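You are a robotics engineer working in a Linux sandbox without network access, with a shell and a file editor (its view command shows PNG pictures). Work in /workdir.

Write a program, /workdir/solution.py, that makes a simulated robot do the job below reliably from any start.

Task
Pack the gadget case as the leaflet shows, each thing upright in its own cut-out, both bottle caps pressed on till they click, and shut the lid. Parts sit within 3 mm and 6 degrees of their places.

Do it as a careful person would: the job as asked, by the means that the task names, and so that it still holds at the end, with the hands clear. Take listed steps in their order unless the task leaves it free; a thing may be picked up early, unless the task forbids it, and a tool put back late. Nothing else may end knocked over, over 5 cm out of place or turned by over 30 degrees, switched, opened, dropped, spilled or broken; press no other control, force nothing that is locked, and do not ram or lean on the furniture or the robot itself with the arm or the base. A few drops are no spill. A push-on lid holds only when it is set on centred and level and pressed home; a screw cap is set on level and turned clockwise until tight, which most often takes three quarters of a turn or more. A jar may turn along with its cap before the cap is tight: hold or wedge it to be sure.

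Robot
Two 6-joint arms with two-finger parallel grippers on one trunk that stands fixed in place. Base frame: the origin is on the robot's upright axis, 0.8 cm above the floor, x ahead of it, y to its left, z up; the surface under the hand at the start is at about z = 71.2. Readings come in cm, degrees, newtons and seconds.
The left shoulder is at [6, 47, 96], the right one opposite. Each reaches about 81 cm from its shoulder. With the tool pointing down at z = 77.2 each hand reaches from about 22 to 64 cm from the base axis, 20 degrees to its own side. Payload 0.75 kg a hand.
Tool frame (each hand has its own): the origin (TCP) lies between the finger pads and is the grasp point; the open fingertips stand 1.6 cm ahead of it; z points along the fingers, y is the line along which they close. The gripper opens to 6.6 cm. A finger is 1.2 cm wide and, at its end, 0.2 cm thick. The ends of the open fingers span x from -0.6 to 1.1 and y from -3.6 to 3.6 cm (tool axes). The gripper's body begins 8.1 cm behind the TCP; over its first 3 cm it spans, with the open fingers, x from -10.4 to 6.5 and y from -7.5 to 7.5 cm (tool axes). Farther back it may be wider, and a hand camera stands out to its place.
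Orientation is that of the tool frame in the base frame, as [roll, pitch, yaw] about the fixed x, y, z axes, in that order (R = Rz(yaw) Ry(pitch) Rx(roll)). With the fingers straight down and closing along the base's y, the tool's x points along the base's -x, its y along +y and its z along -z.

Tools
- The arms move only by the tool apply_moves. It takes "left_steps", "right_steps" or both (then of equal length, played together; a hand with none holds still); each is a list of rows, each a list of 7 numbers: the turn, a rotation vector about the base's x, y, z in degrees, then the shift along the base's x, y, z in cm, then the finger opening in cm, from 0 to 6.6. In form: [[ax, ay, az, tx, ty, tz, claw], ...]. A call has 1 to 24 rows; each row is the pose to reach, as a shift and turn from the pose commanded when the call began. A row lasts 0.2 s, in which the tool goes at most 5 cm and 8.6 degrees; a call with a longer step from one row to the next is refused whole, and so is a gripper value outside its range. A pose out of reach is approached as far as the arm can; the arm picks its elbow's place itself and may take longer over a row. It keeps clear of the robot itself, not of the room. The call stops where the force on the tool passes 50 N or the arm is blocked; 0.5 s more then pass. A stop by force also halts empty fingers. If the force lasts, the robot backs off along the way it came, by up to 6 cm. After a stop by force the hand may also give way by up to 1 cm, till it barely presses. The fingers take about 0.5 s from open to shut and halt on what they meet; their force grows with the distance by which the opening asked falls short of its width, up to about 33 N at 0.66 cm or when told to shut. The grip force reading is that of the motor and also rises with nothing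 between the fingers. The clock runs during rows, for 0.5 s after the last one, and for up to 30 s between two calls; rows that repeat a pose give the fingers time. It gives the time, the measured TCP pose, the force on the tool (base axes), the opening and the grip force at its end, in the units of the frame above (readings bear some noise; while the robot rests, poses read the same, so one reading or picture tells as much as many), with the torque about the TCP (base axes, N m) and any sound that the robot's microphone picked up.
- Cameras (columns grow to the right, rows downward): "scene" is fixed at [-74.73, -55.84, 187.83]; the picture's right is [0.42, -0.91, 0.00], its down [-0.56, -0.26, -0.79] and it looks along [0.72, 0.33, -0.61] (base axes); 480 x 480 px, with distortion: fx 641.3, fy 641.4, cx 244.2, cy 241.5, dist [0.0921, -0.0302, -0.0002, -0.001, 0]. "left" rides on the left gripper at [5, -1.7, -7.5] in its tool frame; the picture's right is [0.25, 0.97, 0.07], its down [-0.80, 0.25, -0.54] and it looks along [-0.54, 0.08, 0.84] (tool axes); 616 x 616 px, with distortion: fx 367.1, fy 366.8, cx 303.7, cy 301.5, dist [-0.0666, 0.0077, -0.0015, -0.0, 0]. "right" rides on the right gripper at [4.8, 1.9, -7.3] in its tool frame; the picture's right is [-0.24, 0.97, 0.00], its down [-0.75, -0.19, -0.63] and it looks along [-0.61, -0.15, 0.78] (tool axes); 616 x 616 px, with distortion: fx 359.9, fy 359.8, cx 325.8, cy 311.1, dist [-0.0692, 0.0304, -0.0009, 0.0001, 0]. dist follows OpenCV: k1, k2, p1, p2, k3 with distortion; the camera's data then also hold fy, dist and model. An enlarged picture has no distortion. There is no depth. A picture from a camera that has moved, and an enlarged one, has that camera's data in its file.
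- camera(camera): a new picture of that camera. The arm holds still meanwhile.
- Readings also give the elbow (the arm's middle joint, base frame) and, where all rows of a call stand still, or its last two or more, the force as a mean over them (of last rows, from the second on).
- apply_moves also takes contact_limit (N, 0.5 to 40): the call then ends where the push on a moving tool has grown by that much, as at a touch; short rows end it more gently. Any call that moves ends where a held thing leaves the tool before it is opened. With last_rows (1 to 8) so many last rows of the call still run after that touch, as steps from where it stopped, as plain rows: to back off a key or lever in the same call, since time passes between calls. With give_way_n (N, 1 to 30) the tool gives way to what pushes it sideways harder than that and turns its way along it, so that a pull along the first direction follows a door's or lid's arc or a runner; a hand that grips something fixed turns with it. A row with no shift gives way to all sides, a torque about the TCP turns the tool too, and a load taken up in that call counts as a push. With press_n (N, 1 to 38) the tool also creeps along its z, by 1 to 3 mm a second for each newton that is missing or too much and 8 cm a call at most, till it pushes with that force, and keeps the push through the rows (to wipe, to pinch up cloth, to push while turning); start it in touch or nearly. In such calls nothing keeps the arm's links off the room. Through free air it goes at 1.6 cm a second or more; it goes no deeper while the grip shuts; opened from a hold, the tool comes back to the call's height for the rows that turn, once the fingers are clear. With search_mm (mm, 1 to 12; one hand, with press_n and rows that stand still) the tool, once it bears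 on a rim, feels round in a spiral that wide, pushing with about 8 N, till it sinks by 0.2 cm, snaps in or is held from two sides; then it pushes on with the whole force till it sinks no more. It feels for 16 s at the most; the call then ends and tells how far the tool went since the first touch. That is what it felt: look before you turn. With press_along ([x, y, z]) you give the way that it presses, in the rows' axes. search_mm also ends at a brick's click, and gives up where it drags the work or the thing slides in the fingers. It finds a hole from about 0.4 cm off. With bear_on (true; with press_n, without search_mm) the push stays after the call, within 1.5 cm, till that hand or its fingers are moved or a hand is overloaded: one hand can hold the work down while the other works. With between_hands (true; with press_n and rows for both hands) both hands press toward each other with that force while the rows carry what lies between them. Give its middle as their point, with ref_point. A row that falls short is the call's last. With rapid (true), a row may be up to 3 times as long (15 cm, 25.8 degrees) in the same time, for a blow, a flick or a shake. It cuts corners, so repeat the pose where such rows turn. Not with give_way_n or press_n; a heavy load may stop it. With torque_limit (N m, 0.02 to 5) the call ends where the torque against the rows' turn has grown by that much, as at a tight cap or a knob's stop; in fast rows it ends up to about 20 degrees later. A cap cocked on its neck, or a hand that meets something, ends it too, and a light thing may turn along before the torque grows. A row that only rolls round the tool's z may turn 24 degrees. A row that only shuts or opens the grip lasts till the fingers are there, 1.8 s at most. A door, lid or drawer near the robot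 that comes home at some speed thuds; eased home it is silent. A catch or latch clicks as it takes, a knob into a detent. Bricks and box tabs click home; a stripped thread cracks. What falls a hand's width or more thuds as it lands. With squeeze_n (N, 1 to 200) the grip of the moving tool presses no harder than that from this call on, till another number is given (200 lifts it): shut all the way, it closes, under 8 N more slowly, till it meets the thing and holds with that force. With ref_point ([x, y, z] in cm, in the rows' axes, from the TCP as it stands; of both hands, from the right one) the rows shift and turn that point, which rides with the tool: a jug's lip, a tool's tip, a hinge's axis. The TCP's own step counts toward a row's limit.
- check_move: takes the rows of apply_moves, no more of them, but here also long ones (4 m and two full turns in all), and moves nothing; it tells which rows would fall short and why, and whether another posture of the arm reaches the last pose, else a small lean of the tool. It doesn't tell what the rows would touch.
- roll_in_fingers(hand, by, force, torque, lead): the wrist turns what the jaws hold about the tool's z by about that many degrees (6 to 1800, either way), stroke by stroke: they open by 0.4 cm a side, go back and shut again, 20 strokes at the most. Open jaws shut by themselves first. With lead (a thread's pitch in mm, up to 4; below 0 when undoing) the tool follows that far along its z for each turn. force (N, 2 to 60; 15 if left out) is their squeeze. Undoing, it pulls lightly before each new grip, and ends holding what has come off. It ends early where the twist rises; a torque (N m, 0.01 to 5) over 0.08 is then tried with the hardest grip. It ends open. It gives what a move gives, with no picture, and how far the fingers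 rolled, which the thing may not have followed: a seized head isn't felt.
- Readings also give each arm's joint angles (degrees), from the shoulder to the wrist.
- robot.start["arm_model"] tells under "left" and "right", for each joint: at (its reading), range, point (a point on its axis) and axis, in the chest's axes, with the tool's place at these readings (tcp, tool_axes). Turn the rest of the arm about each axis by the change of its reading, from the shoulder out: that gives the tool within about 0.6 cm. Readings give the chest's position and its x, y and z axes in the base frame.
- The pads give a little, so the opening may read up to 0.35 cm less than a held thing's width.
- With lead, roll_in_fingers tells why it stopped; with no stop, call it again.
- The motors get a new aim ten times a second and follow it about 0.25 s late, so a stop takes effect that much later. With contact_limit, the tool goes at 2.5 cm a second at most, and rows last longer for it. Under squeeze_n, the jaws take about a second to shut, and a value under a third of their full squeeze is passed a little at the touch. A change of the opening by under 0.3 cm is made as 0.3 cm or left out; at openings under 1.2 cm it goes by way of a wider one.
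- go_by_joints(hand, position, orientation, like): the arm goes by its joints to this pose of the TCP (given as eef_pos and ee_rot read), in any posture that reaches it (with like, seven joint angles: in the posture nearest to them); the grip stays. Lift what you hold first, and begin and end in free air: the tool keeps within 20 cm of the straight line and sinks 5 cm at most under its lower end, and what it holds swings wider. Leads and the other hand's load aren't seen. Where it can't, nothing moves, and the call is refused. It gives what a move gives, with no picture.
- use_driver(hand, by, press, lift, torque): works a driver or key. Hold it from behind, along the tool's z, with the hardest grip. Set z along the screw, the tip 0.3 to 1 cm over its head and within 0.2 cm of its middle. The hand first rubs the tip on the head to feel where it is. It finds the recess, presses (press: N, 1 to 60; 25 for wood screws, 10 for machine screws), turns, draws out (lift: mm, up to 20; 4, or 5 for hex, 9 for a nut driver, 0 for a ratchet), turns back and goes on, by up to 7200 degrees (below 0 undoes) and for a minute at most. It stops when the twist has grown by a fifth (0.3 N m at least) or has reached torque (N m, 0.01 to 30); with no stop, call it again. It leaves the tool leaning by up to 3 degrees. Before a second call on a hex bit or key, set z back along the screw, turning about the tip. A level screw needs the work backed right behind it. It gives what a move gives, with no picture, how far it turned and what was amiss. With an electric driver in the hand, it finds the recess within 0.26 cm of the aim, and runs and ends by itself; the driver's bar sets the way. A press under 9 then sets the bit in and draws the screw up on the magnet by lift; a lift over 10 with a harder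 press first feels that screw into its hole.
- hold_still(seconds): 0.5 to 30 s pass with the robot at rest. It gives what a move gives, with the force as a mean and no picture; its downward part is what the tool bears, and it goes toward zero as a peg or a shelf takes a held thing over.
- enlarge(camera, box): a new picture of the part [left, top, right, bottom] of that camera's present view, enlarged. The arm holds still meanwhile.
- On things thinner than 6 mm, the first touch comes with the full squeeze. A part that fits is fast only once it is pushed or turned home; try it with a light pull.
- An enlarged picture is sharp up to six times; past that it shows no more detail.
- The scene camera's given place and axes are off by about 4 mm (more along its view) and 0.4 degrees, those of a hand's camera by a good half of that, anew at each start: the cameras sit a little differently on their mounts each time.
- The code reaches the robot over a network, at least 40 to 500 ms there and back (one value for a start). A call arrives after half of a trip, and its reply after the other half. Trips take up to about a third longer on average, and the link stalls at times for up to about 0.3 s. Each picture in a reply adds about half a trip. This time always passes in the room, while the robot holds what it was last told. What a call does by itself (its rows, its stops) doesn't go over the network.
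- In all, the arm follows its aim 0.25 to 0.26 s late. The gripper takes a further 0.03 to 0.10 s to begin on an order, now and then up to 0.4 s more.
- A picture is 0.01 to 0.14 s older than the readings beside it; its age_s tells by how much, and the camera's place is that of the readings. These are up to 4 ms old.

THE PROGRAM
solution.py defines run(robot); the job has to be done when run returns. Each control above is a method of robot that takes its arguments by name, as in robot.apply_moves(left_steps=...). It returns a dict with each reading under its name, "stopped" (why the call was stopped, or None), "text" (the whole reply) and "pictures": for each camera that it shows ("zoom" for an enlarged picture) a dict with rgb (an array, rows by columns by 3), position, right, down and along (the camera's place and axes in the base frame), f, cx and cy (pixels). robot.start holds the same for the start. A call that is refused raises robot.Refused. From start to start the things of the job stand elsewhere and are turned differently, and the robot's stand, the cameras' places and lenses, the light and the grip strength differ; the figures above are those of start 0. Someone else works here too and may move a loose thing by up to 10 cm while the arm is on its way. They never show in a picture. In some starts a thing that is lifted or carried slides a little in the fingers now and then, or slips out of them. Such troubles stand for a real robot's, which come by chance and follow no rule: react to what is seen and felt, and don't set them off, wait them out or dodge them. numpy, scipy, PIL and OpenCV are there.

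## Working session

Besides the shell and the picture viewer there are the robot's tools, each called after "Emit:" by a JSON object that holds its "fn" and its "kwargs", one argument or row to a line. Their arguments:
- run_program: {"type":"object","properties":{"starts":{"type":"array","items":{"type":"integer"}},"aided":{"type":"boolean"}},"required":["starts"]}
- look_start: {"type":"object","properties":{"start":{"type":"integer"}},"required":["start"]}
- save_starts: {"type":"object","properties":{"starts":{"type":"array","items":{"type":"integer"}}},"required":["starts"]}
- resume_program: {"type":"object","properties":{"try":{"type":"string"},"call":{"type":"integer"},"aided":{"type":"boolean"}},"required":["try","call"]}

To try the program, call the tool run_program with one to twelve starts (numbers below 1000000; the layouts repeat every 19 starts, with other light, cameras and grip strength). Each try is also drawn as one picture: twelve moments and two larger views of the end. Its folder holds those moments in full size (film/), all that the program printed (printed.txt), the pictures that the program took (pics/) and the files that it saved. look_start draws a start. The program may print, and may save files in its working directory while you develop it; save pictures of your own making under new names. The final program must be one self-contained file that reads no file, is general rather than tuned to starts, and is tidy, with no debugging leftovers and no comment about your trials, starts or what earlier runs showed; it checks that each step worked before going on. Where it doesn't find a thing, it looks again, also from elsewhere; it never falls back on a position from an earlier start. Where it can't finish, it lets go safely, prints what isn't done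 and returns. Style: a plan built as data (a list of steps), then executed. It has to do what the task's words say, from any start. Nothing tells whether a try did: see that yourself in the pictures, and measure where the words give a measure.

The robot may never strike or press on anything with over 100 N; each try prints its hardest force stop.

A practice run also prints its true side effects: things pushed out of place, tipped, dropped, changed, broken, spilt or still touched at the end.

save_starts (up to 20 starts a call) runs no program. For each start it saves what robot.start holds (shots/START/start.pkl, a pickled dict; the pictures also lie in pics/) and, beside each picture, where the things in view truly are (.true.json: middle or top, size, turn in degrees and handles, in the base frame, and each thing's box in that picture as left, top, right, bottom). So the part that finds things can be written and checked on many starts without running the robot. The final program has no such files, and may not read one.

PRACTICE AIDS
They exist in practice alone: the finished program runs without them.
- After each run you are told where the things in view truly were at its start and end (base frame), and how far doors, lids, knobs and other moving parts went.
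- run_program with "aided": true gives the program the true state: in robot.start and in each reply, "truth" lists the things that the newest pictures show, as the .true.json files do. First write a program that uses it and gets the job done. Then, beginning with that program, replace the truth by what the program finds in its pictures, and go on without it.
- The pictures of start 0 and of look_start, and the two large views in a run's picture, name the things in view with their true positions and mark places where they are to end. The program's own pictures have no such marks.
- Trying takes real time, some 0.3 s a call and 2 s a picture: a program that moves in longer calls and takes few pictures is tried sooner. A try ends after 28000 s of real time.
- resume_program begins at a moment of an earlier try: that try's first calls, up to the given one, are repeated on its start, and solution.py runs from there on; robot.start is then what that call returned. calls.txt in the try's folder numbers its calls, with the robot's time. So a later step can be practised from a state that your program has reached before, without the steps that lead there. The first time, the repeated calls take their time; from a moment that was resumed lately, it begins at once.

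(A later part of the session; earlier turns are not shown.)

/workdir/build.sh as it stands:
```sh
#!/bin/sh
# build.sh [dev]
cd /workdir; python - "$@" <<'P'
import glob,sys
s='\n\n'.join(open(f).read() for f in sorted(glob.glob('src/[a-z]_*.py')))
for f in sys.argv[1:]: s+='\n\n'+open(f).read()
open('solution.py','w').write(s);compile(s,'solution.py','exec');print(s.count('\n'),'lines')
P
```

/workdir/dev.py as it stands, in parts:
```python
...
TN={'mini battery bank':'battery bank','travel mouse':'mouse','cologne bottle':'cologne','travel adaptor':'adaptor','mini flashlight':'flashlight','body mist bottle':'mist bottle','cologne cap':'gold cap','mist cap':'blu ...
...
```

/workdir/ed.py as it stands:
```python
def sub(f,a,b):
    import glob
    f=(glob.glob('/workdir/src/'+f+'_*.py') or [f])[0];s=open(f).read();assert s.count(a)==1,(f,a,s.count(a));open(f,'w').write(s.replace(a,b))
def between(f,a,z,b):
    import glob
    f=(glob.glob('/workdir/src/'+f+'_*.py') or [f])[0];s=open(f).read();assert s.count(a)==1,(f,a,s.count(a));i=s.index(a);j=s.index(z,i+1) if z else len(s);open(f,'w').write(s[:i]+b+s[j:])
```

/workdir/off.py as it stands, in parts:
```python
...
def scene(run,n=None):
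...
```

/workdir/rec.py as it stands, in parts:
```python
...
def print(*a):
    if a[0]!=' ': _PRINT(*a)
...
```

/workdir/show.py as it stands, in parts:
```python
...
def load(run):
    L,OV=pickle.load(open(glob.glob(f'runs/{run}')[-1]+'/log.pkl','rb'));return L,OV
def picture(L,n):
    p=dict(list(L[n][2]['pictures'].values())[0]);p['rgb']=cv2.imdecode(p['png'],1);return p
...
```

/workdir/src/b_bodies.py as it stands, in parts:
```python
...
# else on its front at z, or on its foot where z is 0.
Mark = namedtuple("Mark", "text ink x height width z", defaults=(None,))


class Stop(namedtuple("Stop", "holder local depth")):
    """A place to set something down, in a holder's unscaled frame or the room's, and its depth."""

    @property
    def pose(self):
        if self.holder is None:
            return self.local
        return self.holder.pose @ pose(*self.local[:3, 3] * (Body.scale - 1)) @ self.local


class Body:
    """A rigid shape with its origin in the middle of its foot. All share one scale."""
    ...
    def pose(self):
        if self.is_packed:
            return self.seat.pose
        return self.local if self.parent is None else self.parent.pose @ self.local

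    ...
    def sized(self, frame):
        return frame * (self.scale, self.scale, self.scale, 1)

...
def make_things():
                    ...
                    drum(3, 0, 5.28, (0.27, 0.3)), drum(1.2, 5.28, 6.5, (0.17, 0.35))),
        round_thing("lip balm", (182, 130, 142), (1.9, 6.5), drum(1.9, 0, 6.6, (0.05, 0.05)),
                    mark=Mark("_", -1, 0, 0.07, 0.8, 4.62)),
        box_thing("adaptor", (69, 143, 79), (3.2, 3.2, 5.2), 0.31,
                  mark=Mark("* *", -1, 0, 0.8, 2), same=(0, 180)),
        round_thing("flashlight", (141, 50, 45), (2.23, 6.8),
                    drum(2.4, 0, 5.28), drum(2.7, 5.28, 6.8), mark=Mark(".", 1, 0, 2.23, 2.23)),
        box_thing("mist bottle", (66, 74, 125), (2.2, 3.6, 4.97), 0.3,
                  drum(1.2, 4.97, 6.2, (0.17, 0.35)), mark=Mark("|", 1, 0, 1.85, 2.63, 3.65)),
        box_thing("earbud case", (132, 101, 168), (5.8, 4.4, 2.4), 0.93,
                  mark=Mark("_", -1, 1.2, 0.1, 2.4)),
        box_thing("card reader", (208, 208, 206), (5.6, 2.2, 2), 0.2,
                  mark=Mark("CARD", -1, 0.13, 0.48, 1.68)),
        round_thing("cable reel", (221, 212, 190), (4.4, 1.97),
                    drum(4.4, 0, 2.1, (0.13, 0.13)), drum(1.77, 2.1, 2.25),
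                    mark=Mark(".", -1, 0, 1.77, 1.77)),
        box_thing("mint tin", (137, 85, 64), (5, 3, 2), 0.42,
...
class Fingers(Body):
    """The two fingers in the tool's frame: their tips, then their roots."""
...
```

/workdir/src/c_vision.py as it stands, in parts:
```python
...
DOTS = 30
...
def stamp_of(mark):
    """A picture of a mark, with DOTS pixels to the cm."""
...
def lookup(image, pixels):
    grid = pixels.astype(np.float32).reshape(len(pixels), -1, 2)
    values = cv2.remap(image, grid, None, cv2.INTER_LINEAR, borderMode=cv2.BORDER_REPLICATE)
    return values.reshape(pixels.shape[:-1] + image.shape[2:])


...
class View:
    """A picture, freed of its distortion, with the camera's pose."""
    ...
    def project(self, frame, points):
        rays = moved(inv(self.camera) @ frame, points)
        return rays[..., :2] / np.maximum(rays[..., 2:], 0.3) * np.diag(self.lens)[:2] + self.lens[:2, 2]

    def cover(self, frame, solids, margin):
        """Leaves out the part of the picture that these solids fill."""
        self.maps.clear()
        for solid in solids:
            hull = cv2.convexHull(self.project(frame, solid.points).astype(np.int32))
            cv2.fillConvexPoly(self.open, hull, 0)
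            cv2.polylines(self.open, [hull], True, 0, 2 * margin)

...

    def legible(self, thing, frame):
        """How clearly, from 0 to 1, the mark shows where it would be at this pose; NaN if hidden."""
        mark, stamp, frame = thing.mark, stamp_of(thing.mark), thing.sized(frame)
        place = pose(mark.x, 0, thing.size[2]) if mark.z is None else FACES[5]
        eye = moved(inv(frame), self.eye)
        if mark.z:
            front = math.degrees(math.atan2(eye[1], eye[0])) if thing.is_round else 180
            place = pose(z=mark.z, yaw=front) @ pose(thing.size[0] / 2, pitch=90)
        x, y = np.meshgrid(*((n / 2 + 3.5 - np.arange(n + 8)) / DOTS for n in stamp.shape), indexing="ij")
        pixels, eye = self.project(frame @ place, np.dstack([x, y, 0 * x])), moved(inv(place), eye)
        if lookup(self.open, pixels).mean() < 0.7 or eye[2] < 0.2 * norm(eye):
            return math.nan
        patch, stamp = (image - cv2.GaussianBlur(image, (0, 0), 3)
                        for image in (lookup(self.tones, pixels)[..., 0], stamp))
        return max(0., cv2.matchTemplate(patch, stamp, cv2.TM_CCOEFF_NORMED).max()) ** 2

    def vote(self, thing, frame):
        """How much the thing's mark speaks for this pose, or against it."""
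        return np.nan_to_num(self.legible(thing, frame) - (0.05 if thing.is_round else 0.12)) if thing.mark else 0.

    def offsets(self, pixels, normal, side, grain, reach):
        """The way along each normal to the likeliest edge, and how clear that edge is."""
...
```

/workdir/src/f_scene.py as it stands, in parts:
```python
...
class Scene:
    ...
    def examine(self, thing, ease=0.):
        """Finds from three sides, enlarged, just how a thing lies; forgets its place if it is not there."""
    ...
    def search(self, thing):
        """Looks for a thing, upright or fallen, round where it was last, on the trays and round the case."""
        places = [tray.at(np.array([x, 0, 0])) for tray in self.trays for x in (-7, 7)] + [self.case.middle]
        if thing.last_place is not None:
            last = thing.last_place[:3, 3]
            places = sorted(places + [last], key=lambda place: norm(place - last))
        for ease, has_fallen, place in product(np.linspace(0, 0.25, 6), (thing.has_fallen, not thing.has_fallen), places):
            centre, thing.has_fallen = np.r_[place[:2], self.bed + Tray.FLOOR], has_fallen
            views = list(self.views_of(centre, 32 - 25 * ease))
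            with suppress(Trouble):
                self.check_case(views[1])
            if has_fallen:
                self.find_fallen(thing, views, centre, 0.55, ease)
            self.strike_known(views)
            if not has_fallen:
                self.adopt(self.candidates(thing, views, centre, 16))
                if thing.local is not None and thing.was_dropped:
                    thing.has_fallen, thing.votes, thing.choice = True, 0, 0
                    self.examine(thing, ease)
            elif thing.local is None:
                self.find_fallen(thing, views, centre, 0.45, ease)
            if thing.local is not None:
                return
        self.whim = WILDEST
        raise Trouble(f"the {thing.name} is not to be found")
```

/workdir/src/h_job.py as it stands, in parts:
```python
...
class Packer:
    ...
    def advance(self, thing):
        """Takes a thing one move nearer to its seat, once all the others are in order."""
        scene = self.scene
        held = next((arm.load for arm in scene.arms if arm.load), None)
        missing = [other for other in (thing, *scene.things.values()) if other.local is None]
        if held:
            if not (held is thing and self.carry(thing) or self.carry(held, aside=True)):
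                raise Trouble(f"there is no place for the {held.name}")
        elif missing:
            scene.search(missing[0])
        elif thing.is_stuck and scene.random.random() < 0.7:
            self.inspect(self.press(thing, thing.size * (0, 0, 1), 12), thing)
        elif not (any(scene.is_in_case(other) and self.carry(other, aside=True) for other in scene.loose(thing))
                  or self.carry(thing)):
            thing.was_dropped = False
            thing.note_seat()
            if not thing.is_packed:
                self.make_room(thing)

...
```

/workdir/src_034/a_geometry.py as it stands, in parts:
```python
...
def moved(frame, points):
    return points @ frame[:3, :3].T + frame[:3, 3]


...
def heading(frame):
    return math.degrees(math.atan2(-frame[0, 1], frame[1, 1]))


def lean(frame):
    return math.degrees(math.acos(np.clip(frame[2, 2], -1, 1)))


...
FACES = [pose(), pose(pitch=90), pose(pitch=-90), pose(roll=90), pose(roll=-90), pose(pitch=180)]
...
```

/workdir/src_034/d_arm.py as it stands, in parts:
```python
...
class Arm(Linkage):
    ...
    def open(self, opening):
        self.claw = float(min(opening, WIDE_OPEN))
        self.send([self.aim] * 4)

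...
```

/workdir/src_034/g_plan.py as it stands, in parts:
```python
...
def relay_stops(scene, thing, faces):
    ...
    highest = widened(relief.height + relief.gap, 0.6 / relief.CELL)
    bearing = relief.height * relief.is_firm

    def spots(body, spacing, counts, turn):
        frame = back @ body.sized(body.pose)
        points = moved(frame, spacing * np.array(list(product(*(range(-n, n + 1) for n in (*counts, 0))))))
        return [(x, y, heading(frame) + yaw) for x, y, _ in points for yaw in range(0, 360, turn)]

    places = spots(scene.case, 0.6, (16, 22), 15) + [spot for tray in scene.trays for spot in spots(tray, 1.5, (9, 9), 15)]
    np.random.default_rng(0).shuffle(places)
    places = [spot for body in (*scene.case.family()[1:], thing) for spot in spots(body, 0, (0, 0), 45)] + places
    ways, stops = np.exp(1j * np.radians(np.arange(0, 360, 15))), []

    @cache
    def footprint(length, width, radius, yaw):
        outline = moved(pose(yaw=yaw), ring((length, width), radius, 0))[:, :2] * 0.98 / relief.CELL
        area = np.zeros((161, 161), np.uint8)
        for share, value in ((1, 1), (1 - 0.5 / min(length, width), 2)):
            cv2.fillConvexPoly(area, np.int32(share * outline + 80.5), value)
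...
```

View /workdir/tmp/a.png

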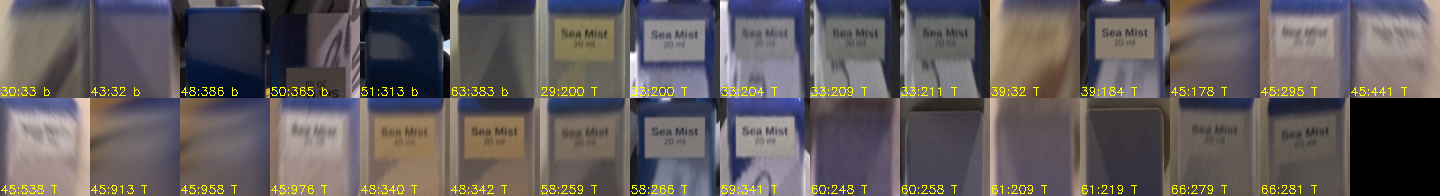

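```bash
cd /workdir && python - <<'E'
from ed import *
sub('b','''mark=Mark("|", 1, 0, 1.85, 2.63, 3.65)),''','''mark=Mark(LABEL_EDGE, 1, 0, 1.6, 1.4, 2.73)),''')
sub('b','''Mark = namedtuple("Mark", "text ink x height width z", defaults=(None,))
''','''Mark = namedtuple("Mark", "text ink x height width z", defaults=(None,))
LABEL_EDGE = "the lower edge of a white label on blue"
''')
between('c','    def legible(self','    def vote(self','''    def legible(self, thing, frame):
        """How clearly, from 0 to 1, the mark shows where it would be at this pose; NaN if hidden."""
        mark, frame = thing.mark, thing.sized(frame)
        place = pose(mark.x, 0, thing.size[2]) if mark.z is None else FACES[5]
        eye = moved(inv(frame), self.eye)
        if mark.z:
            front = math.degrees(math.atan2(eye[1], eye[0])) if thing.is_round else 180
            place = pose(z=mark.z, yaw=front) @ pose(thing.size[0] / 2, pitch=90)
        counts = (round(length * DOTS) + 18 for length in (mark.height, mark.width))
        x, y = np.meshgrid(*(((n - 1) / 2 - np.arange(n)) / DOTS for n in counts), indexing="ij")
        pixels, eye = self.project(frame @ place, np.dstack([x, y, 0 * x])), moved(inv(place), eye)
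        if lookup(self.open, pixels).mean() < 0.7 or eye[2] < 0.2 * norm(eye):
            return math.nan
        tones = lookup(self.tones, pixels)
        if mark.text == LABEL_EDGE:
            (light, _, yellow), (below, _, _) = (np.median(half, (0, 1)) + 1 for half in np.array_split(tones, 2))
            return max(0., 1 - below / light + 2 * min(0, 0.15 + yellow / light))
        patch, stamp = (image - cv2.GaussianBlur(image, (0, 0), 3) for image in (tones[..., 0], stamp_of(mark)))
        return max(0., cv2.matchTemplate(patch, stamp, cv2.TM_CCOEFF_NORMED).max()) ** 2

''')
sub('c','''(light, _, yellow), (below, _, _) = ''','''(below, _, _), (light, _, yellow) = ''')
E
sed -n '/def legible/,/def offsets/p' src/c_vision.py | tail -14
cat > t43.py <<'E'
# running vote for the true way of the mist, view by view
from show import *
t=make_things()['mist bottle'];k=t.name
for r in sorted(glob.glob('runs/03[023]_*')+glob.glob('runs/02[3578]_*')):
    L,OV=load(r[5:]);out=[];ST=pickle.load(open(r+'/states.pkl','rb'))
    if not ST: continue
    A=pickle.loads(ST[min(ST)][1])[2]
    for n,F in sorted(OV.items()):
        if not n or not isinstance(L[n][2],dict): continue
        T={TN.get(x['name'],x['name']):x for x in L[n][2].get('truth') or []}
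        f=max([f for f in F if f[0]==k and k in T and norm(f[3][:2,3]-T[k]['centre'][:2])<1.5],key=lambda f:f[1],default=None)
        if f is None or f[1]<.45 or T[k]['tilt']>8 or lean(f[3])>10: continue
        v=View(picture(L,n),f[5]);Body.scale=f[6];fr=f[3]@pose(yaw=180*round((T[k]['yaw']+90-heading(f[3]))/180))
        c=L[n][1]['camera'];m=n
        while not isinstance(L[m][2],dict) or c+'_grip_width' not in L[m][2]: m-=1
        if L[n][0]=='camera': v.cover(f[5]@inv(A[c=='right'][0]),Fingers(L[m][2][c+'_grip_width']).solids,5)
        out.append((n,v.vote(t,fr)-v.vote(t,fr@pose(yaw=180))))
    if out: n,d=np.array(out).T;c=np.cumsum(d);print('%s: %.2f/%.2f/%.2f'%(r[-2:],d[n<50].sum(),c[n>=50].min(initial=9),c[-1]),end='  ')
E
python t43.py
```

```text
        if lookup(self.open, pixels).mean() < 0.7 or eye[2] < 0.2 * norm(eye):
            return math.nan
        tones = lookup(self.tones, pixels)
        if mark.text == LABEL_EDGE:
            (below, _, _), (light, _, yellow) = (np.median(half, (0, 1)) + 1 for half in np.array_split(tones, 2))
            return max(0., 1 - below / light + 2 * min(0, 0.15 + yellow / light))
        patch, stamp = (image - cv2.GaussianBlur(image, (0, 0), 3) for image in (tones[..., 0], stamp_of(mark)))
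        return max(0., cv2.matchTemplate(patch, stamp, cv2.TM_CCOEFF_NORMED).max()) ** 2

    def vote(self, thing, frame):
        """How much the thing's mark speaks for this pose, or against it."""
        return np.nan_to_num(self.legible(thing, frame) - (0.05 if thing.is_round else 0.12)) if thing.mark else 0.

    def offsets(self, pixels, normal, side, grain, reach):
27: 0.33/0.33/0.33  28: 0.14/0.26/0.47  29: 0.21/0.21/1.69  30: 0.26/0.26/0.26  31: 0.14/0.14/0.77  33: 0.23/0.27/1.15  32: 0.34/0.34/0.94  34: 0.22/0.22/1.57  35: 0.38/0.38/2.96  36: 0.10/0.10/0.70  38: 0.20/0.32/0.80  39: 0.12/0.22/2.50  40: 0.41/0.79/1.47  41: 0.74/0.74/0.74  42: 0.11/0.11/0.71  43: 0.00/0.00/0.00  44: 0.36/0.36/3.01  45: 0.07/0.40/17.16  46: 0.33/0.75/1.86  47: 0.19/0.19/0.19  56: 0.28/0.28/0.28  48: 0.21/0.30/2.45  49: 0.41/9.00/0.41  50: 0.12/0.38/1.60  51: 0.34/0.80/2.05  52: 0.23/0.23/1.26  53: 0.31/0.31/5.48  54: 0.37/0.37/2.86  55: 0.34/0.34/2.30  57: 0.18/0.18/5.13  58: 0.22/0.34/3.91  59: 0.39/0.53/2.28  60: 0.63/1.06/4.42  61: 0.11/0.56/1.16  62: 0.00/0.41/1.83  63: 0.49/0.49/4.94  64: 0.12/0.43/5.84  65: 0.30/0.30/0.90  66: 0.14/0.14/4.69  67: 0.21/0.25/1.69  68: 0.41/0.41/0.41  69: 0.03/0.03/0.63  70: 0.40/0.40/3.08  71: 0.24/0.24/0.72  72: 0.48/0.48/3.16  
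```

```bash
cd /workdir && (timeout 570 python t13.py "range(10)" > tmp/d0.txt 2>&1 & timeout 570 python t13.py "range(10,27)" > tmp/d1.txt 2>&1; wait; cat tmp/d0.txt tmp/d1.txt | cut -c1-140)
```

```text
Trying again because no arm can take the mouse to its place.
0 [51.  6.] 45s 26 fla:L25t mis:L5t ear:L20t mis:L5c mis:R45
1 [43.  2.] 15s 20 
2 [46.  5.] 28s 23 mis:R40
3 [ 41. -10.] 17s 23 
4 [47.  4.] 26s 23 
5 [46.  1.] 16s 20 
6 [50.  3.] 30s 24 blu:R40
7 [46.  7.] 14s 21 
8 [52. -7.] 34s 23 mis:R40
9 [46.  6.] 23s 22 
10 [46. -8.] 15s 21 
11 [49. 10.] 16s 22 
12 [49. -2.] 20s 22 
13 [47.  0.] 19s 20 ada:L40
14 [43.  1.] 13s 19 
15 [48.  1.] 17s 22 
16 [45.  5.] 20s 22 
17 [46.  4.] 23s 22 
18 [46. 12.] 18s 22 
19 [51.  6.] 20s 19 mis:R40
20 [43.  2.] 16s 19 
21 [46.  5.] 31s 21 mis:R40
22 [ 41. -10.] 10s 19 
23 [47.  4.] 17s 20 blu:L40
24 [46.  1.] 17s 22 
25 [50.  3.] 18s 20 
26 [46.  7.] 9s 20 
```

```bash
cd /workdir && python - <<'E'
from ed import *
sub('b','''    @property
    def is_held(self):''','''    @property
    def is_unread(self):
        """Whether its mark has yet to show which way round it is."""
        return self.mark and len(self.same) == 1 and np.ptp(self.votes) < 0.1

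    @property
    def is_held(self):''')
sub('h','''        elif thing.is_stuck and scene.random''','''        elif thing.is_unread:
            scene.examine(thing)
        elif thing.is_stuck and scene.random''')
E
awk 'length>120{print FILENAME": "$0}' src/*.py
python - <<'E'
from ed import *
sub('g','''    places = spots(scene.case, 0.6, (16, 22), 15) + [spot for tray in scene.trays for spot in spots(tray, 1.5, (9, 9), 15)]
''','''    places = spots(scene.case, 0.6, (16, 22), 15)
    places += [spot for tray in scene.trays for spot in spots(tray, 1.5, (9, 9), 15)]
''')
sub('f','''        for ease, has_fallen, place in product(np.linspace(0, 0.25, 6), (thing.has_fallen, not thing.has_fallen), places):
''','''        both_ways = (thing.has_fallen, not thing.has_fallen)
        for ease, has_fallen, place in product(np.linspace(0, 0.25, 6), both_ways, places):
''')
E
./build.sh rec.py
```

```text
src/f_scene.py:         for ease, has_fallen, place in product(np.linspace(0, 0.25, 6), (thing.has_fallen, not thing.has_fallen), places):
src/g_plan.py:     places = spots(scene.case, 0.6, (16, 22), 15) + [spot for tray in scene.trays for spot in spots(tray, 1.5, (9, 9), 15)]
2347 lines
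```

Emit:
{"fn": "run_program", "kwargs": {
  "starts": [81,82,83,84,85,86,88,95],
  "aided": true
}}

```text
start 81: the program ran to its end; ended at 1354 s after 513 calls; force stops 0; side effects: none; picture: runs/035_start81/film.png
truly, at the start (base frame, cm): gadget case middle [46.3, 1.3, 73.6], turned -97.0 degrees; foam insert middle [56.4, -30.8, 73.6], turned 90.0 degrees; mini battery bank middle [40.8, -23.2, 72.8], turned -49.0 degrees; folding charger middle [38.8, 25.5, 72.9], turned -54.0 degrees; fast charger middle [44.8, 44.8, 72.9], turned 129.0 degrees; travel mouse middle [57.3, 42.2, 73.0], turned -166.0 degrees; cologne bottle middle [58.4, 32.1, 74.8], turned 27.0 degrees; lip balm middle [45.7, -36.4, 74.8], turned -55.0 degrees; travel adaptor middle [45.0, -30.1, 74.2], turned 72.0 degrees; mini flashlight middle [36.8, 44.1, 74.9], turned -18.0 degrees; body mist bottle middle [49.4, 31.7, 74.6], turned 48.0 degrees; earbud case middle [55.1, 25.8, 72.8], turned -128.0 degrees; card reader middle [36.7, -29.9, 72.6], turned 51.0 degrees; cable reel middle [38.0, 35.5, 72.7], turned 90.0 degrees; mint tin middle [47.3, 27.3, 72.6], turned -126.0 degrees; cologne cap middle [39.5, -39.6, 72.5], turned 109.0 degrees
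truly, at the end (base frame, cm): gadget case middle [46.3, 1.4, 73.6], turned -97.0 degrees; foam insert middle [42.3, 1.9, 76.8], turned -97.0 degrees; mint tin middle [41.2, -8.0, 76.2], turned -97.0 degrees; pocket zip middle [40.3, -57.2, 81.3], slid to -0.0 (shut 0.0, open 31.0); near headboard cupboard flap middle [48.5, 63.7, 96.6], turned to -0.0 degrees (shut 0.0, open 90.0); lens cloth middle [37.5, 76.2, 113.3], its own corners [[28.9, 82.7, 113.5], [31.0, 68.1, 113.3], [45.6, 70.0, 113.6], [43.5, 84.5, 113.3]], 100% lying open; mobile phone middle [51.4, -60.8, 79.9], turned -87.0 degrees; beige goods tray middle [47.3, 33.8, 71.8], turned -91.0 degrees; cream goods tray middle [48.6, -31.2, 71.8], turned -86.0 degrees; phone stand arm middle [52.9, 71.6, 115.0], turned to -0.0 degrees (shut 0.0, open 70.0); folding phone stand middle [53.0, 72.9, 114.0], turned -92.0 degrees; carry handle middle [37.1, -70.8, 72.9], turned to -0.0 degrees (shut 0.0, open 85.0)
truly, parts that move: pocket zip slides from 0 (shut) to 310 (open) mm: -0 at the start, -0 to -0 on the way, -0 at the end; near headboard cupboard flap turns from 0 (shut) to 90 (open) degrees: -0 at the start, -0 to -0 on the way, -0 at the end; phone stand arm turns from 0 (shut) to 70 (open) degrees: -0 at the start, -0 to -0 on the way, -0 at the end; carry handle turns from 0 (shut) to 85 (open) degrees: -0 at the start, -0 to -0 on the way, -0 at the end
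The case is packed and shut.

calls 514 pics 140 real 1352 cpu 143 mem 421

start 82: the program ran to its end; ended at 1651 s after 658 calls; force stops 0; side effects: none; picture: runs/035_start82/film.png
truly, at the start (base frame, cm): gadget case middle [50.0, 2.8, 75.3], turned -98.0 degrees; foam insert middle [62.1, -28.7, 75.2], turned 91.0 degrees; mini battery bank middle [46.6, -16.6, 74.5], turned -132.0 degrees; folding charger middle [45.1, 24.2, 74.6], turned 90.0 degrees; fast charger middle [57.7, 41.4, 74.6], turned 90.0 degrees; travel mouse middle [66.4, 42.1, 74.7], turned 88.0 degrees; cologne bottle middle [46.2, 40.3, 76.4], turned 140.0 degrees; lip balm middle [52.8, -31.4, 76.4], turned -22.0 degrees; travel adaptor middle [51.5, -22.2, 75.8], turned 51.0 degrees; mini flashlight middle [68.0, 31.4, 76.5], turned -153.0 degrees; body mist bottle middle [55.8, 33.9, 76.3], turned -36.0 degrees; earbud case middle [62.8, 21.6, 74.5], turned 171.0 degrees; card reader middle [43.2, -22.7, 74.3], turned 20.0 degrees; cable reel middle [45.5, 34.7, 74.4], turned 120.0 degrees; mint tin middle [52.2, 23.8, 74.3], turned -86.0 degrees; cologne cap middle [40.8, -35.8, 74.1], turned -72.0 degrees
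truly, at the end (base frame, cm): gadget case middle [50.0, 2.8, 75.3], turned -98.0 degrees; card reader middle [46.7, 7.0, 77.8], turned -98.0 degrees; pocket zip middle [40.4, -55.8, 83.0], slid to 0.0 (shut 0.0, open 31.0); mobile phone middle [51.1, -60.5, 81.7], turned -93.0 degrees; near headboard cupboard flap middle [60.4, 63.6, 98.3], turned to -0.0 degrees (shut 0.0, open 90.0); carry handle middle [35.9, -69.0, 74.6], turned to -0.0 degrees (shut 0.0, open 85.0); cream goods tray middle [53.4, -27.2, 73.5], turned -94.0 degrees; lens cloth middle [50.7, 77.2, 115.0], its own corners [[42.8, 84.5, 115.3], [43.5, 69.7, 115.0], [58.2, 70.2, 115.3], [57.5, 84.9, 115.0]], 100% lying open; beige goods tray middle [56.4, 31.8, 73.5], turned -98.0 degrees
truly, parts that move: pocket zip slides from 0 (shut) to 310 (open) mm: 0 at the start, 0 to 0 on the way, 0 at the end; near headboard cupboard flap turns from 0 (shut) to 90 (open) degrees: -0 at the start, -0 to -0 on the way, -0 at the end; carry handle turns from 0 (shut) to 85 (open) degrees: -0 at the start, -0 to -0 on the way, -0 at the end
Trying again because the adaptor slipped out of the fingers.
Trying again because the gold cap is not where it was.
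Trying again because the card reader slipped out of the fingers.
The case is packed and shut.
270 the adaptor slipped out of the fingers | 388 the gold cap is not where it was | 546 the card reader slipped out of the fingers
calls 659 pics 181 real 1711 cpu 215 mem 865

start 83: the program ran to its end; ended at 1271 s after 512 calls; force stops 0; side effects: none; picture: runs/035_start83/film.png
truly, at the start (base frame, cm): gadget case middle [45.8, 6.9, 75.2], turned -105.0 degrees; foam insert middle [50.9, -25.4, 75.1], turned 82.0 degrees; mini battery bank middle [39.1, -16.0, 74.3], turned -78.0 degrees; folding charger middle [43.2, 30.4, 74.4], turned 81.0 degrees; fast charger middle [51.0, 45.7, 74.4], turned -19.0 degrees; travel mouse middle [61.0, 42.3, 74.5], turned 104.0 degrees; cologne bottle middle [42.8, -25.9, 76.3], turned 155.0 degrees; lip balm middle [42.0, -30.5, 76.3], turned 149.0 degrees; travel adaptor middle [42.6, 47.0, 75.6], turned 72.0 degrees; mini flashlight middle [59.6, 35.5, 76.4], turned -21.0 degrees; body mist bottle middle [51.8, 36.6, 76.1], turned -75.0 degrees; earbud case middle [58.7, 29.4, 74.3], turned -174.0 degrees; card reader middle [36.6, -25.5, 74.1], turned -47.0 degrees; cable reel middle [45.2, 37.2, 74.2], turned 111.0 degrees; mint tin middle [49.9, 29.8, 74.1], turned -25.0 degrees; cologne cap middle [33.7, -32.8, 74.0], turned -20.0 degrees
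truly, at the end (base frame, cm): gadget case middle [45.8, 6.8, 75.2], turned -105.0 degrees; pocket zip middle [34.9, -52.0, 82.8], slid to 0.0 (shut 0.0, open 31.0); mobile phone middle [45.6, -56.8, 81.5], turned -94.0 degrees; carry handle middle [30.3, -65.2, 74.4], turned to -0.0 degrees (shut 0.0, open 85.0); cream goods tray middle [44.6, -26.3, 73.3], turned -86.0 degrees; near headboard cupboard flap middle [56.2, 67.2, 98.1], turned to -0.0 degrees (shut 0.0, open 90.0); beige goods tray middle [52.3, 37.5, 73.3], turned -99.0 degrees; pocket flap middle [55.5, -69.5, 85.0], turned to 180.0 degrees (shut 0.0, open 180.0)
truly, parts that move: pocket zip slides from 0 (shut) to 310 (open) mm: 0 at the start, 0 to 0 on the way, 0 at the end; carry handle turns from 0 (shut) to 85 (open) degrees: -0 at the start, -0 to -0 on the way, -0 at the end; near headboard cupboard flap turns from 0 (shut) to 90 (open) degrees: -0 at the start, -0 to -0 on the way, -0 at the end; pocket flap turns from 0 (shut) to 180 (open) degrees: 180 at the start, 180 to 180 on the way, 180 at the end
The case is packed and shut.

calls 513 pics 139 real 1311 cpu 136 mem 440

start 84: the program ran to its end; ended at 1392 s after 572 calls; force stops 0; side effects: none; picture: runs/035_start84/film.png
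truly, at the start (base frame, cm): gadget case middle [51.8, -7.1, 75.0], turned -89.0 degrees; foam insert middle [61.0, -37.7, 74.9], turned 104.0 degrees; mini battery bank middle [45.1, -31.2, 74.2], turned 6.0 degrees; folding charger middle [40.1, 15.9, 74.3], turned 99.0 degrees; fast charger middle [45.8, 31.5, 74.3], turned -42.0 degrees; travel mouse middle [57.0, 34.8, 74.4], turned -123.0 degrees; cologne bottle middle [58.0, 22.0, 76.1], turned 130.0 degrees; lip balm middle [52.3, -42.7, 76.2], turned -42.0 degrees; travel adaptor middle [49.4, -38.1, 75.5], turned -88.0 degrees; mini flashlight middle [39.4, 31.0, 76.3], turned 6.0 degrees; body mist bottle middle [50.7, 23.8, 76.0], turned 9.0 degrees; earbud case middle [59.2, 14.2, 74.2], turned -68.0 degrees; card reader middle [42.8, -41.2, 74.0], turned -117.0 degrees; cable reel middle [40.4, 21.5, 74.1], turned 38.0 degrees; mint tin middle [50.2, 13.0, 74.0], turned 118.0 degrees; cologne cap middle [45.9, -45.6, 73.9], turned -80.0 degrees
truly, at the end (base frame, cm): gadget case middle [51.6, -7.1, 75.0], turned -89.0 degrees; cable reel middle [47.7, -11.7, 77.7], turned -20.0 degrees; near headboard cupboard flap middle [47.1, 54.8, 98.1], turned to -0.0 degrees (shut 0.0, open 90.0); lens cloth middle [34.9, 66.2, 114.8], its own corners [[25.7, 71.8, 115.0], [29.3, 57.5, 114.8], [43.6, 60.8, 115.1], [40.0, 75.0, 114.8]], 100% lying open; phone stand arm middle [50.7, 63.2, 116.5], turned to -0.0 degrees (shut 0.0, open 70.0); folding phone stand middle [50.7, 64.4, 115.4], turned -86.0 degrees; round pocket mirror middle [26.3, 80.9, 115.2], turned -86.0 degrees; pocket zip middle [50.8, -66.3, 82.8], slid to 0.0 (shut 0.0, open 31.0); cream goods tray middle [53.0, -39.6, 73.2], turned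 -76.0 degrees; beige goods tray middle [48.9, 23.9, 73.2], turned -86.0 degrees; padded pouch middle [40.8, 81.8, 116.1], turned -86.0 degrees
truly, parts that move: near headboard cupboard flap turns from 0 (shut) to 90 (open) degrees: -0 at the start, -0 to -0 on the way, -0 at the end; phone stand arm turns from 0 (shut) to 70 (open) degrees: -0 at the start, -0 to -0 on the way, -0 at the end; pocket zip slides from 0 (shut) to 310 (open) mm: 0 at the start, 0 to 0 on the way, 0 at the end
Trying again because the folding charger is not where it was.
The case is packed and shut.
71 the folding charger is not where it was
calls 573 pics 155 real 1440 cpu 164 mem 428

start 85: the program ran to its end; ended at 1542 s after 602 calls; force stops 0; side effects: none; picture: runs/035_start85/film.png
truly, at the start (base frame, cm): gadget case middle [46.5, 5.9, 75.2], turned -77.0 degrees; foam insert middle [63.7, -20.3, 75.1], turned 111.0 degrees; mini battery bank middle [43.7, -16.7, 74.3], turned -75.0 degrees; folding charger middle [34.6, 28.7, 74.4], turned 109.0 degrees; fast charger middle [40.0, 46.1, 74.4], turned 48.0 degrees; travel mouse middle [51.0, 46.5, 74.5], turned -94.0 degrees; cologne bottle middle [52.0, 38.7, 76.3], turned -27.0 degrees; lip balm middle [58.0, -26.0, 76.4], turned 142.0 degrees; travel adaptor middle [34.3, 45.1, 75.7], turned -51.0 degrees; mini flashlight middle [53.7, -25.1, 76.5], turned -98.0 degrees; body mist bottle middle [42.6, 38.7, 76.2], turned -169.0 degrees; earbud case middle [54.0, 27.9, 74.3], turned 1.0 degrees; card reader middle [45.5, -25.0, 74.1], turned 70.0 degrees; cable reel middle [33.9, 35.0, 74.2], turned 149.0 degrees; mint tin middle [45.2, 26.3, 74.1], turned 107.0 degrees; cologne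 cap middle [50.1, -34.2, 73.9], turned -72.0 degrees
truly, at the end (base frame, cm): gadget case middle [46.5, 5.9, 75.2], turned -77.0 degrees; earbud case middle [40.3, 14.0, 78.1], turned -77.0 degrees; near headboard cupboard flap middle [41.2, 69.3, 98.1], turned to -0.0 degrees (shut 0.0, open 90.0); pocket zip middle [51.0, -51.4, 82.8], slid to 0.0 (shut 0.0, open 31.0); beige goods tray middle [43.6, 36.7, 73.2], turned -83.0 degrees; lens cloth middle [28.4, 80.1, 114.7], its own corners [[19.0, 85.2, 115.0], [23.3, 71.1, 114.7], [37.4, 75.1, 115.0], [33.1, 89.2, 114.7]], 100% lying open; phone stand arm middle [44.4, 77.9, 116.4], turned to -0.0 degrees (shut 0.0, open 70.0); folding phone stand middle [44.3, 79.1, 115.4], turned -83.0 degrees; mobile phone middle [62.5, -53.3, 81.4], turned -79.0 degrees; carry handle middle [49.8, -65.3, 74.4], turned to -0.0 degrees (shut 0.0, open 85.0)
truly, parts that move: near headboard cupboard flap turns from 0 (shut) to 90 (open) degrees: -0 at the start, -0 to -0 on the way, -0 at the end; pocket zip slides from 0 (shut) to 310 (open) mm: 0 at the start, 0 to 0 on the way, 0 at the end; phone stand arm turns from 0 (shut) to 70 (open) degrees: -0 at the start, -0 to -0 on the way, -0 at the end; carry handle turns from 0 (shut) to 85 (open) degrees: -0 at the start, -0 to -0 on the way, -0 at the end
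Trying again because the case had to be found again.
Trying again because the adaptor lies another way than it seemed.
The case is packed and shut.
262 the case had to be found again | 264 the adaptor lies another way than it seemed
calls 603 pics 174 real 1595 cpu 235 mem 525

start 86: the program ran to its end; ended at 1490 s after 575 calls; force stops 0; side effects: none; picture: runs/035_start86/film.png
truly, at the start (base frame, cm): gadget case middle [46.1, -8.2, 74.7], turned -94.0 degrees; foam insert middle [59.0, -38.3, 74.7], turned -85.0 degrees; mini battery bank middle [41.9, -32.0, 73.9], turned -33.0 degrees; folding charger middle [43.2, 12.2, 74.0], turned -70.0 degrees; fast charger middle [46.4, 30.5, 74.0], turned 17.0 degrees; travel mouse middle [55.7, 33.1, 74.1], turned 92.0 degrees; cologne bottle middle [55.6, 27.6, 75.9], turned -111.0 degrees; lip balm middle [49.7, -45.1, 75.9], turned -37.0 degrees; travel adaptor middle [50.1, -38.0, 75.3], turned 127.0 degrees; mini flashlight middle [37.2, 28.8, 76.0], turned -179.0 degrees; body mist bottle middle [48.6, 23.8, 75.7], turned 113.0 degrees; earbud case middle [59.1, 16.0, 73.9], turned -166.0 degrees; card reader middle [43.3, -38.3, 73.8], turned -76.0 degrees; cable reel middle [40.6, 20.8, 73.9], turned -141.0 degrees; mint tin middle [51.8, 14.4, 73.8], turned -140.0 degrees; cologne cap middle [44.2, -42.4, 73.6], turned 47.0 degrees
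truly, at the end (base frame, cm): gadget case middle [46.2, -8.4, 74.7], turned -93.0 degrees; foam insert middle [42.3, -8.2, 77.8], turned -93.0 degrees; travel adaptor middle [51.0, -8.4, 75.4], turned 87.0 degrees; mini flashlight middle [50.7, -13.1, 76.1], turned 175.0 degrees; body mist bottle middle [50.4, -17.7, 75.9], turned -93.0 degrees; card reader middle [42.5, -4.6, 77.3], turned -93.0 degrees; cable reel middle [42.0, -12.5, 77.4], turned 6.0 degrees; mint tin middle [41.8, -17.8, 77.3], turned -93.0 degrees; near headboard cupboard flap middle [47.4, 55.2, 97.8], turned to -0.0 degrees (shut 0.0, open 90.0); lens cloth middle [35.4, 66.8, 114.5], its own corners [[26.3, 72.6, 114.8], [29.6, 58.2, 114.5], [44.0, 61.2, 114.8], [40.7, 75.6, 114.5]], 100% lying open; phone stand arm middle [51.2, 63.5, 116.2], turned to -0.0 degrees (shut 0.0, open 70.0); folding phone stand middle [51.1, 64.8, 115.2], turned -87.0 degrees; pocket zip middle [49.0, -65.9, 82.5], slid to 0.0 (shut 0.0, open 31.0); cream goods tray middle [51.6, -38.8, 73.0], turned -80.0 degrees; beige goods tray middle [49.1, 24.2, 73.0], turned -75.0 degrees
truly, parts that move: near headboard cupboard flap turns from 0 (shut) to 90 (open) degrees: -0 at the start, -0 to -0 on the way, -0 at the end; phone stand arm turns from 0 (shut) to 70 (open) degrees: -0 at the start, -0 to -0 on the way, -0 at the end; pocket zip slides from 0 (shut) to 310 (open) mm: 0 at the start, 0 to 0 on the way, 0 at the end
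The case is packed and shut.

calls 576 pics 151 real 1515 cpu 150 mem 431

start 88: the program ran to its end; ended at 1856 s after 716 calls; force stops 0; side effects: none; picture: runs/035_start88/film.png
truly, at the start (base frame, cm): gadget case middle [48.8, -1.5, 75.0], turned -90.0 degrees; foam insert middle [54.6, -31.7, 74.9], turned 78.0 degrees; mini battery bank middle [39.0, -21.6, 74.2], turned 30.0 degrees; folding charger middle [38.5, 21.6, 74.3], turned 177.0 degrees; fast charger middle [48.3, 39.7, 74.3], turned 14.0 degrees; travel mouse middle [58.8, 38.9, 74.4], turned -12.0 degrees; cologne bottle middle [58.5, 27.7, 76.1], turned -4.0 degrees; lip balm middle [43.1, -38.2, 76.2], turned -154.0 degrees; travel adaptor middle [45.3, -27.4, 75.5], turned -77.0 degrees; mini flashlight middle [36.7, 39.5, 76.3], turned 52.0 degrees; body mist bottle middle [49.7, 31.8, 76.0], turned 60.0 degrees; earbud case middle [54.8, 19.7, 74.2], turned 82.0 degrees; card reader middle [34.0, -31.3, 74.0], turned -30.0 degrees; cable reel middle [37.2, 31.5, 74.1], turned 119.0 degrees; mint tin middle [46.4, 21.2, 74.0], turned -157.0 degrees; cologne cap middle [36.9, -34.8, 73.8], turned -166.0 degrees
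truly, at the end (base frame, cm): gadget case middle [48.6, -1.2, 75.0], turned -91.0 degrees; foam insert middle [44.5, -1.2, 78.2], turned -91.0 degrees; mini battery bank middle [44.7, 7.4, 74.3], turned -91.0 degrees; folding charger middle [44.7, 1.7, 74.4], turned -91.0 degrees; fast charger middle [44.5, -3.4, 74.4], turned -91.0 degrees; travel adaptor middle [53.6, -1.1, 75.7], turned -91.0 degrees; mini flashlight middle [53.5, -5.8, 76.5], turned -12.0 degrees; body mist bottle middle [53.6, -10.7, 76.2], turned -91.0 degrees; card reader middle [44.5, 2.5, 77.6], turned -90.0 degrees; cable reel middle [44.5, -5.7, 77.7], turned 13.0 degrees; mint tin middle [44.3, -11.1, 77.6], turned -91.0 degrees; mist cap middle [53.6, -10.7, 78.9], turned 38.0 degrees; pocket zip middle [40.3, -59.8, 82.7], slid to 0.0 (shut 0.0, open 31.0); near headboard cupboard flap middle [50.0, 61.0, 98.0], turned to -0.0 degrees (shut 0.0, open 90.0); lens cloth middle [39.0, 73.7, 114.7], its own corners [[30.5, 80.2, 115.0], [32.5, 65.6, 114.7], [47.1, 67.3, 115.0], [45.1, 81.9, 114.7]], 100% lying open; cream goods tray middle [45.9, -32.0, 73.2], turned -93.0 degrees
truly, parts that move: pocket zip slides from 0 (shut) to 310 (open) mm: 0 at the start, 0 to 0 on the way, 0 at the end; near headboard cupboard flap turns from 0 (shut) to 90 (open) degrees: -0 at the start, -0 to -0 on the way, -0 at the end
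Trying again because the fast charger is not where it was.
Trying again because the mist bottle lies another way than it seemed.
The case is packed and shut.
132 the fast charger is not where it was | 287 the mist bottle lies another way than it seemed
calls 717 pics 193 real 1835 cpu 173 mem 467

start 95: the program ran to its end; ended at 1391 s after 559 calls; force stops 0; side effects: none; picture: runs/035_start95/film.png
truly, at the start (base frame, cm): gadget case middle [50.7, 5.5, 73.6], turned -106.0 degrees; foam insert middle [50.4, -29.2, 73.5], turned 77.0 degrees; mini battery bank middle [36.4, -17.9, 72.7], turned 75.0 degrees; folding charger middle [48.1, 27.9, 72.8], turned 65.0 degrees; fast charger middle [57.0, 44.4, 72.8], turned -58.0 degrees; travel mouse middle [67.6, 39.4, 72.9], turned 24.0 degrees; cologne bottle middle [49.1, 45.8, 74.7], turned -40.0 degrees; lip balm middle [38.7, -32.6, 74.7], turned 17.0 degrees; travel adaptor middle [39.7, -26.0, 74.1], turned 37.0 degrees; mini flashlight middle [65.6, 31.9, 74.8], turned 80.0 degrees; body mist bottle middle [59.7, 35.6, 74.5], turned 74.0 degrees; earbud case middle [65.3, 25.8, 72.7], turned -145.0 degrees; card reader middle [30.8, -22.6, 72.5], turned -81.0 degrees; cable reel middle [50.3, 35.8, 72.7], turned -65.0 degrees; mint tin middle [56.0, 28.4, 72.5], turned -100.0 degrees; cologne cap middle [27.8, -35.3, 72.4], turned 114.0 degrees
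truly, at the end (base frame, cm): gadget case middle [50.4, 5.4, 73.6], turned -105.0 degrees; pocket zip middle [31.9, -51.1, 81.3], slid to -0.0 (shut 0.0, open 31.0); mobile phone middle [42.0, -56.9, 79.9], turned -100.0 degrees; carry handle middle [25.9, -63.7, 72.9], turned to -0.0 degrees (shut 0.0, open 85.0); cream goods tray middle [41.7, -27.2, 71.7], turned -103.0 degrees; pocket flap middle [50.6, -70.6, 83.5], turned to 180.0 degrees (shut 0.0, open 180.0); case lid middle [48.9, -70.2, 80.0], turned to -0.0 degrees (shut 0.0, open 182.0)
truly, parts that move: pocket zip slides from 0 (shut) to 310 (open) mm: -0 at the start, -0 to -0 on the way, -0 at the end; carry handle turns from 0 (shut) to 85 (open) degrees: -0 at the start, -0 to -0 on the way, -0 at the end; pocket flap turns from 0 (shut) to 180 (open) degrees: 180 at the start, 180 to 180 on the way, 180 at the end; case lid turns from 0 (shut) to 182 (open) degrees: -0 at the start, -0 to -0 on the way, -0 at the end
The case is packed and shut.

calls 560 pics 150 real 1449 cpu 153 mem 448
```

```bash
cd /workdir && python verify.py 035; cat build.sh; ls; wc -l src/*.py
```

```text
035_start81 t 1354 ['gold cap [ 0.  -0.   0.3] yaw 0.0 tilt 0 @513', 'blue cap [ 0.  -0.   0.3] yaw 0.0 tilt 0 @513'] 316:snap 359:snap 502:click
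035_start82 t 1651 ['blue cap unseen'] 382:snap 457:snap 649:click
035_start83 t 1271 ['gold cap [-0.1 -0.1  0.3] yaw 0.0 tilt 0 @512', 'blue cap unseen'] 312:snap 357:snap 502:click
035_start84 t 1392 ['gold cap [ 0.1 -0.   0.3] yaw 0.0 tilt 0 @572', 'blue cap unseen'] 361:snap 393:snap 561:click
035_start85 t 1542 ['blue cap unseen'] 395:snap 437:snap 592:click
035_start86 t 1490 ['blue cap unseen'] 354:snap 387:snap 565:click
035_start88 t 1856 all seated 497:snap 548:snap 706:click
035_start95 t 1391 ['gold cap [ 0.  -0.1  0.3] yaw 0.0 tilt 0 @559', 'blue cap unseen'] 347:snap 402:snap 550:click
#!/bin/sh
# build.sh [dev]
cd /workdir; python - "$@" <<'P'
import glob,sys
s='\n\n'.join(open(f).read() for f in sorted(glob.glob('src/[a-z]_*.py')))
for f in sys.argv[1:]: s+='\n\n'+open(f).read()
open('solution.py','w').write(s);compile(s,'solution.py','exec');print(s.count('\n'),'lines')
P
an1.py
an2.py
an3.py
build.sh
cache
cal_case.py
dev.py
e1.py
e2.py
e3.py
e4.py
e5.py
e6.py
ed.py
ends.py
geo.py
inject.py
kin_fit.py
lastpics.py
lib0.py
n.sh
off.py
pics
proof.py
rec.py
replay.py
runs
shapefit.py
shots
show.py
solution.py
src
src_021
src_034
start0
t1.py
t10.py
t11.py
t12.py
t13.py
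t14.py
t15.py
t16.py
t2.py
t20.py
t21.py
t22.py
t23.py
t24.py
t25.py
t26.py
t27.py
t28.py
t29.py
t3.py
t30.py
t31.py
t32.py
t33.py
t34.py
t35.py
t36.py
t37.py
t38.py
t39.py
t4.py
t40.py
t41.py
t42.py
t43.py
t44.py
t45.py
t5.py
t6.py
t7.py
t8.py
t9.py
tmp
tr.py
util.py
verify.py
x1.py
   153 src/a_geometry.py
   366 src/b_bodies.py
   285 src/c_vision.py
   348 src/d_arm.py
   130 src/e_space.py
   415 src/f_scene.py
   216 src/g_plan.py
   299 src/h_job.py
    30 src/z_run.py
  2242 total
```

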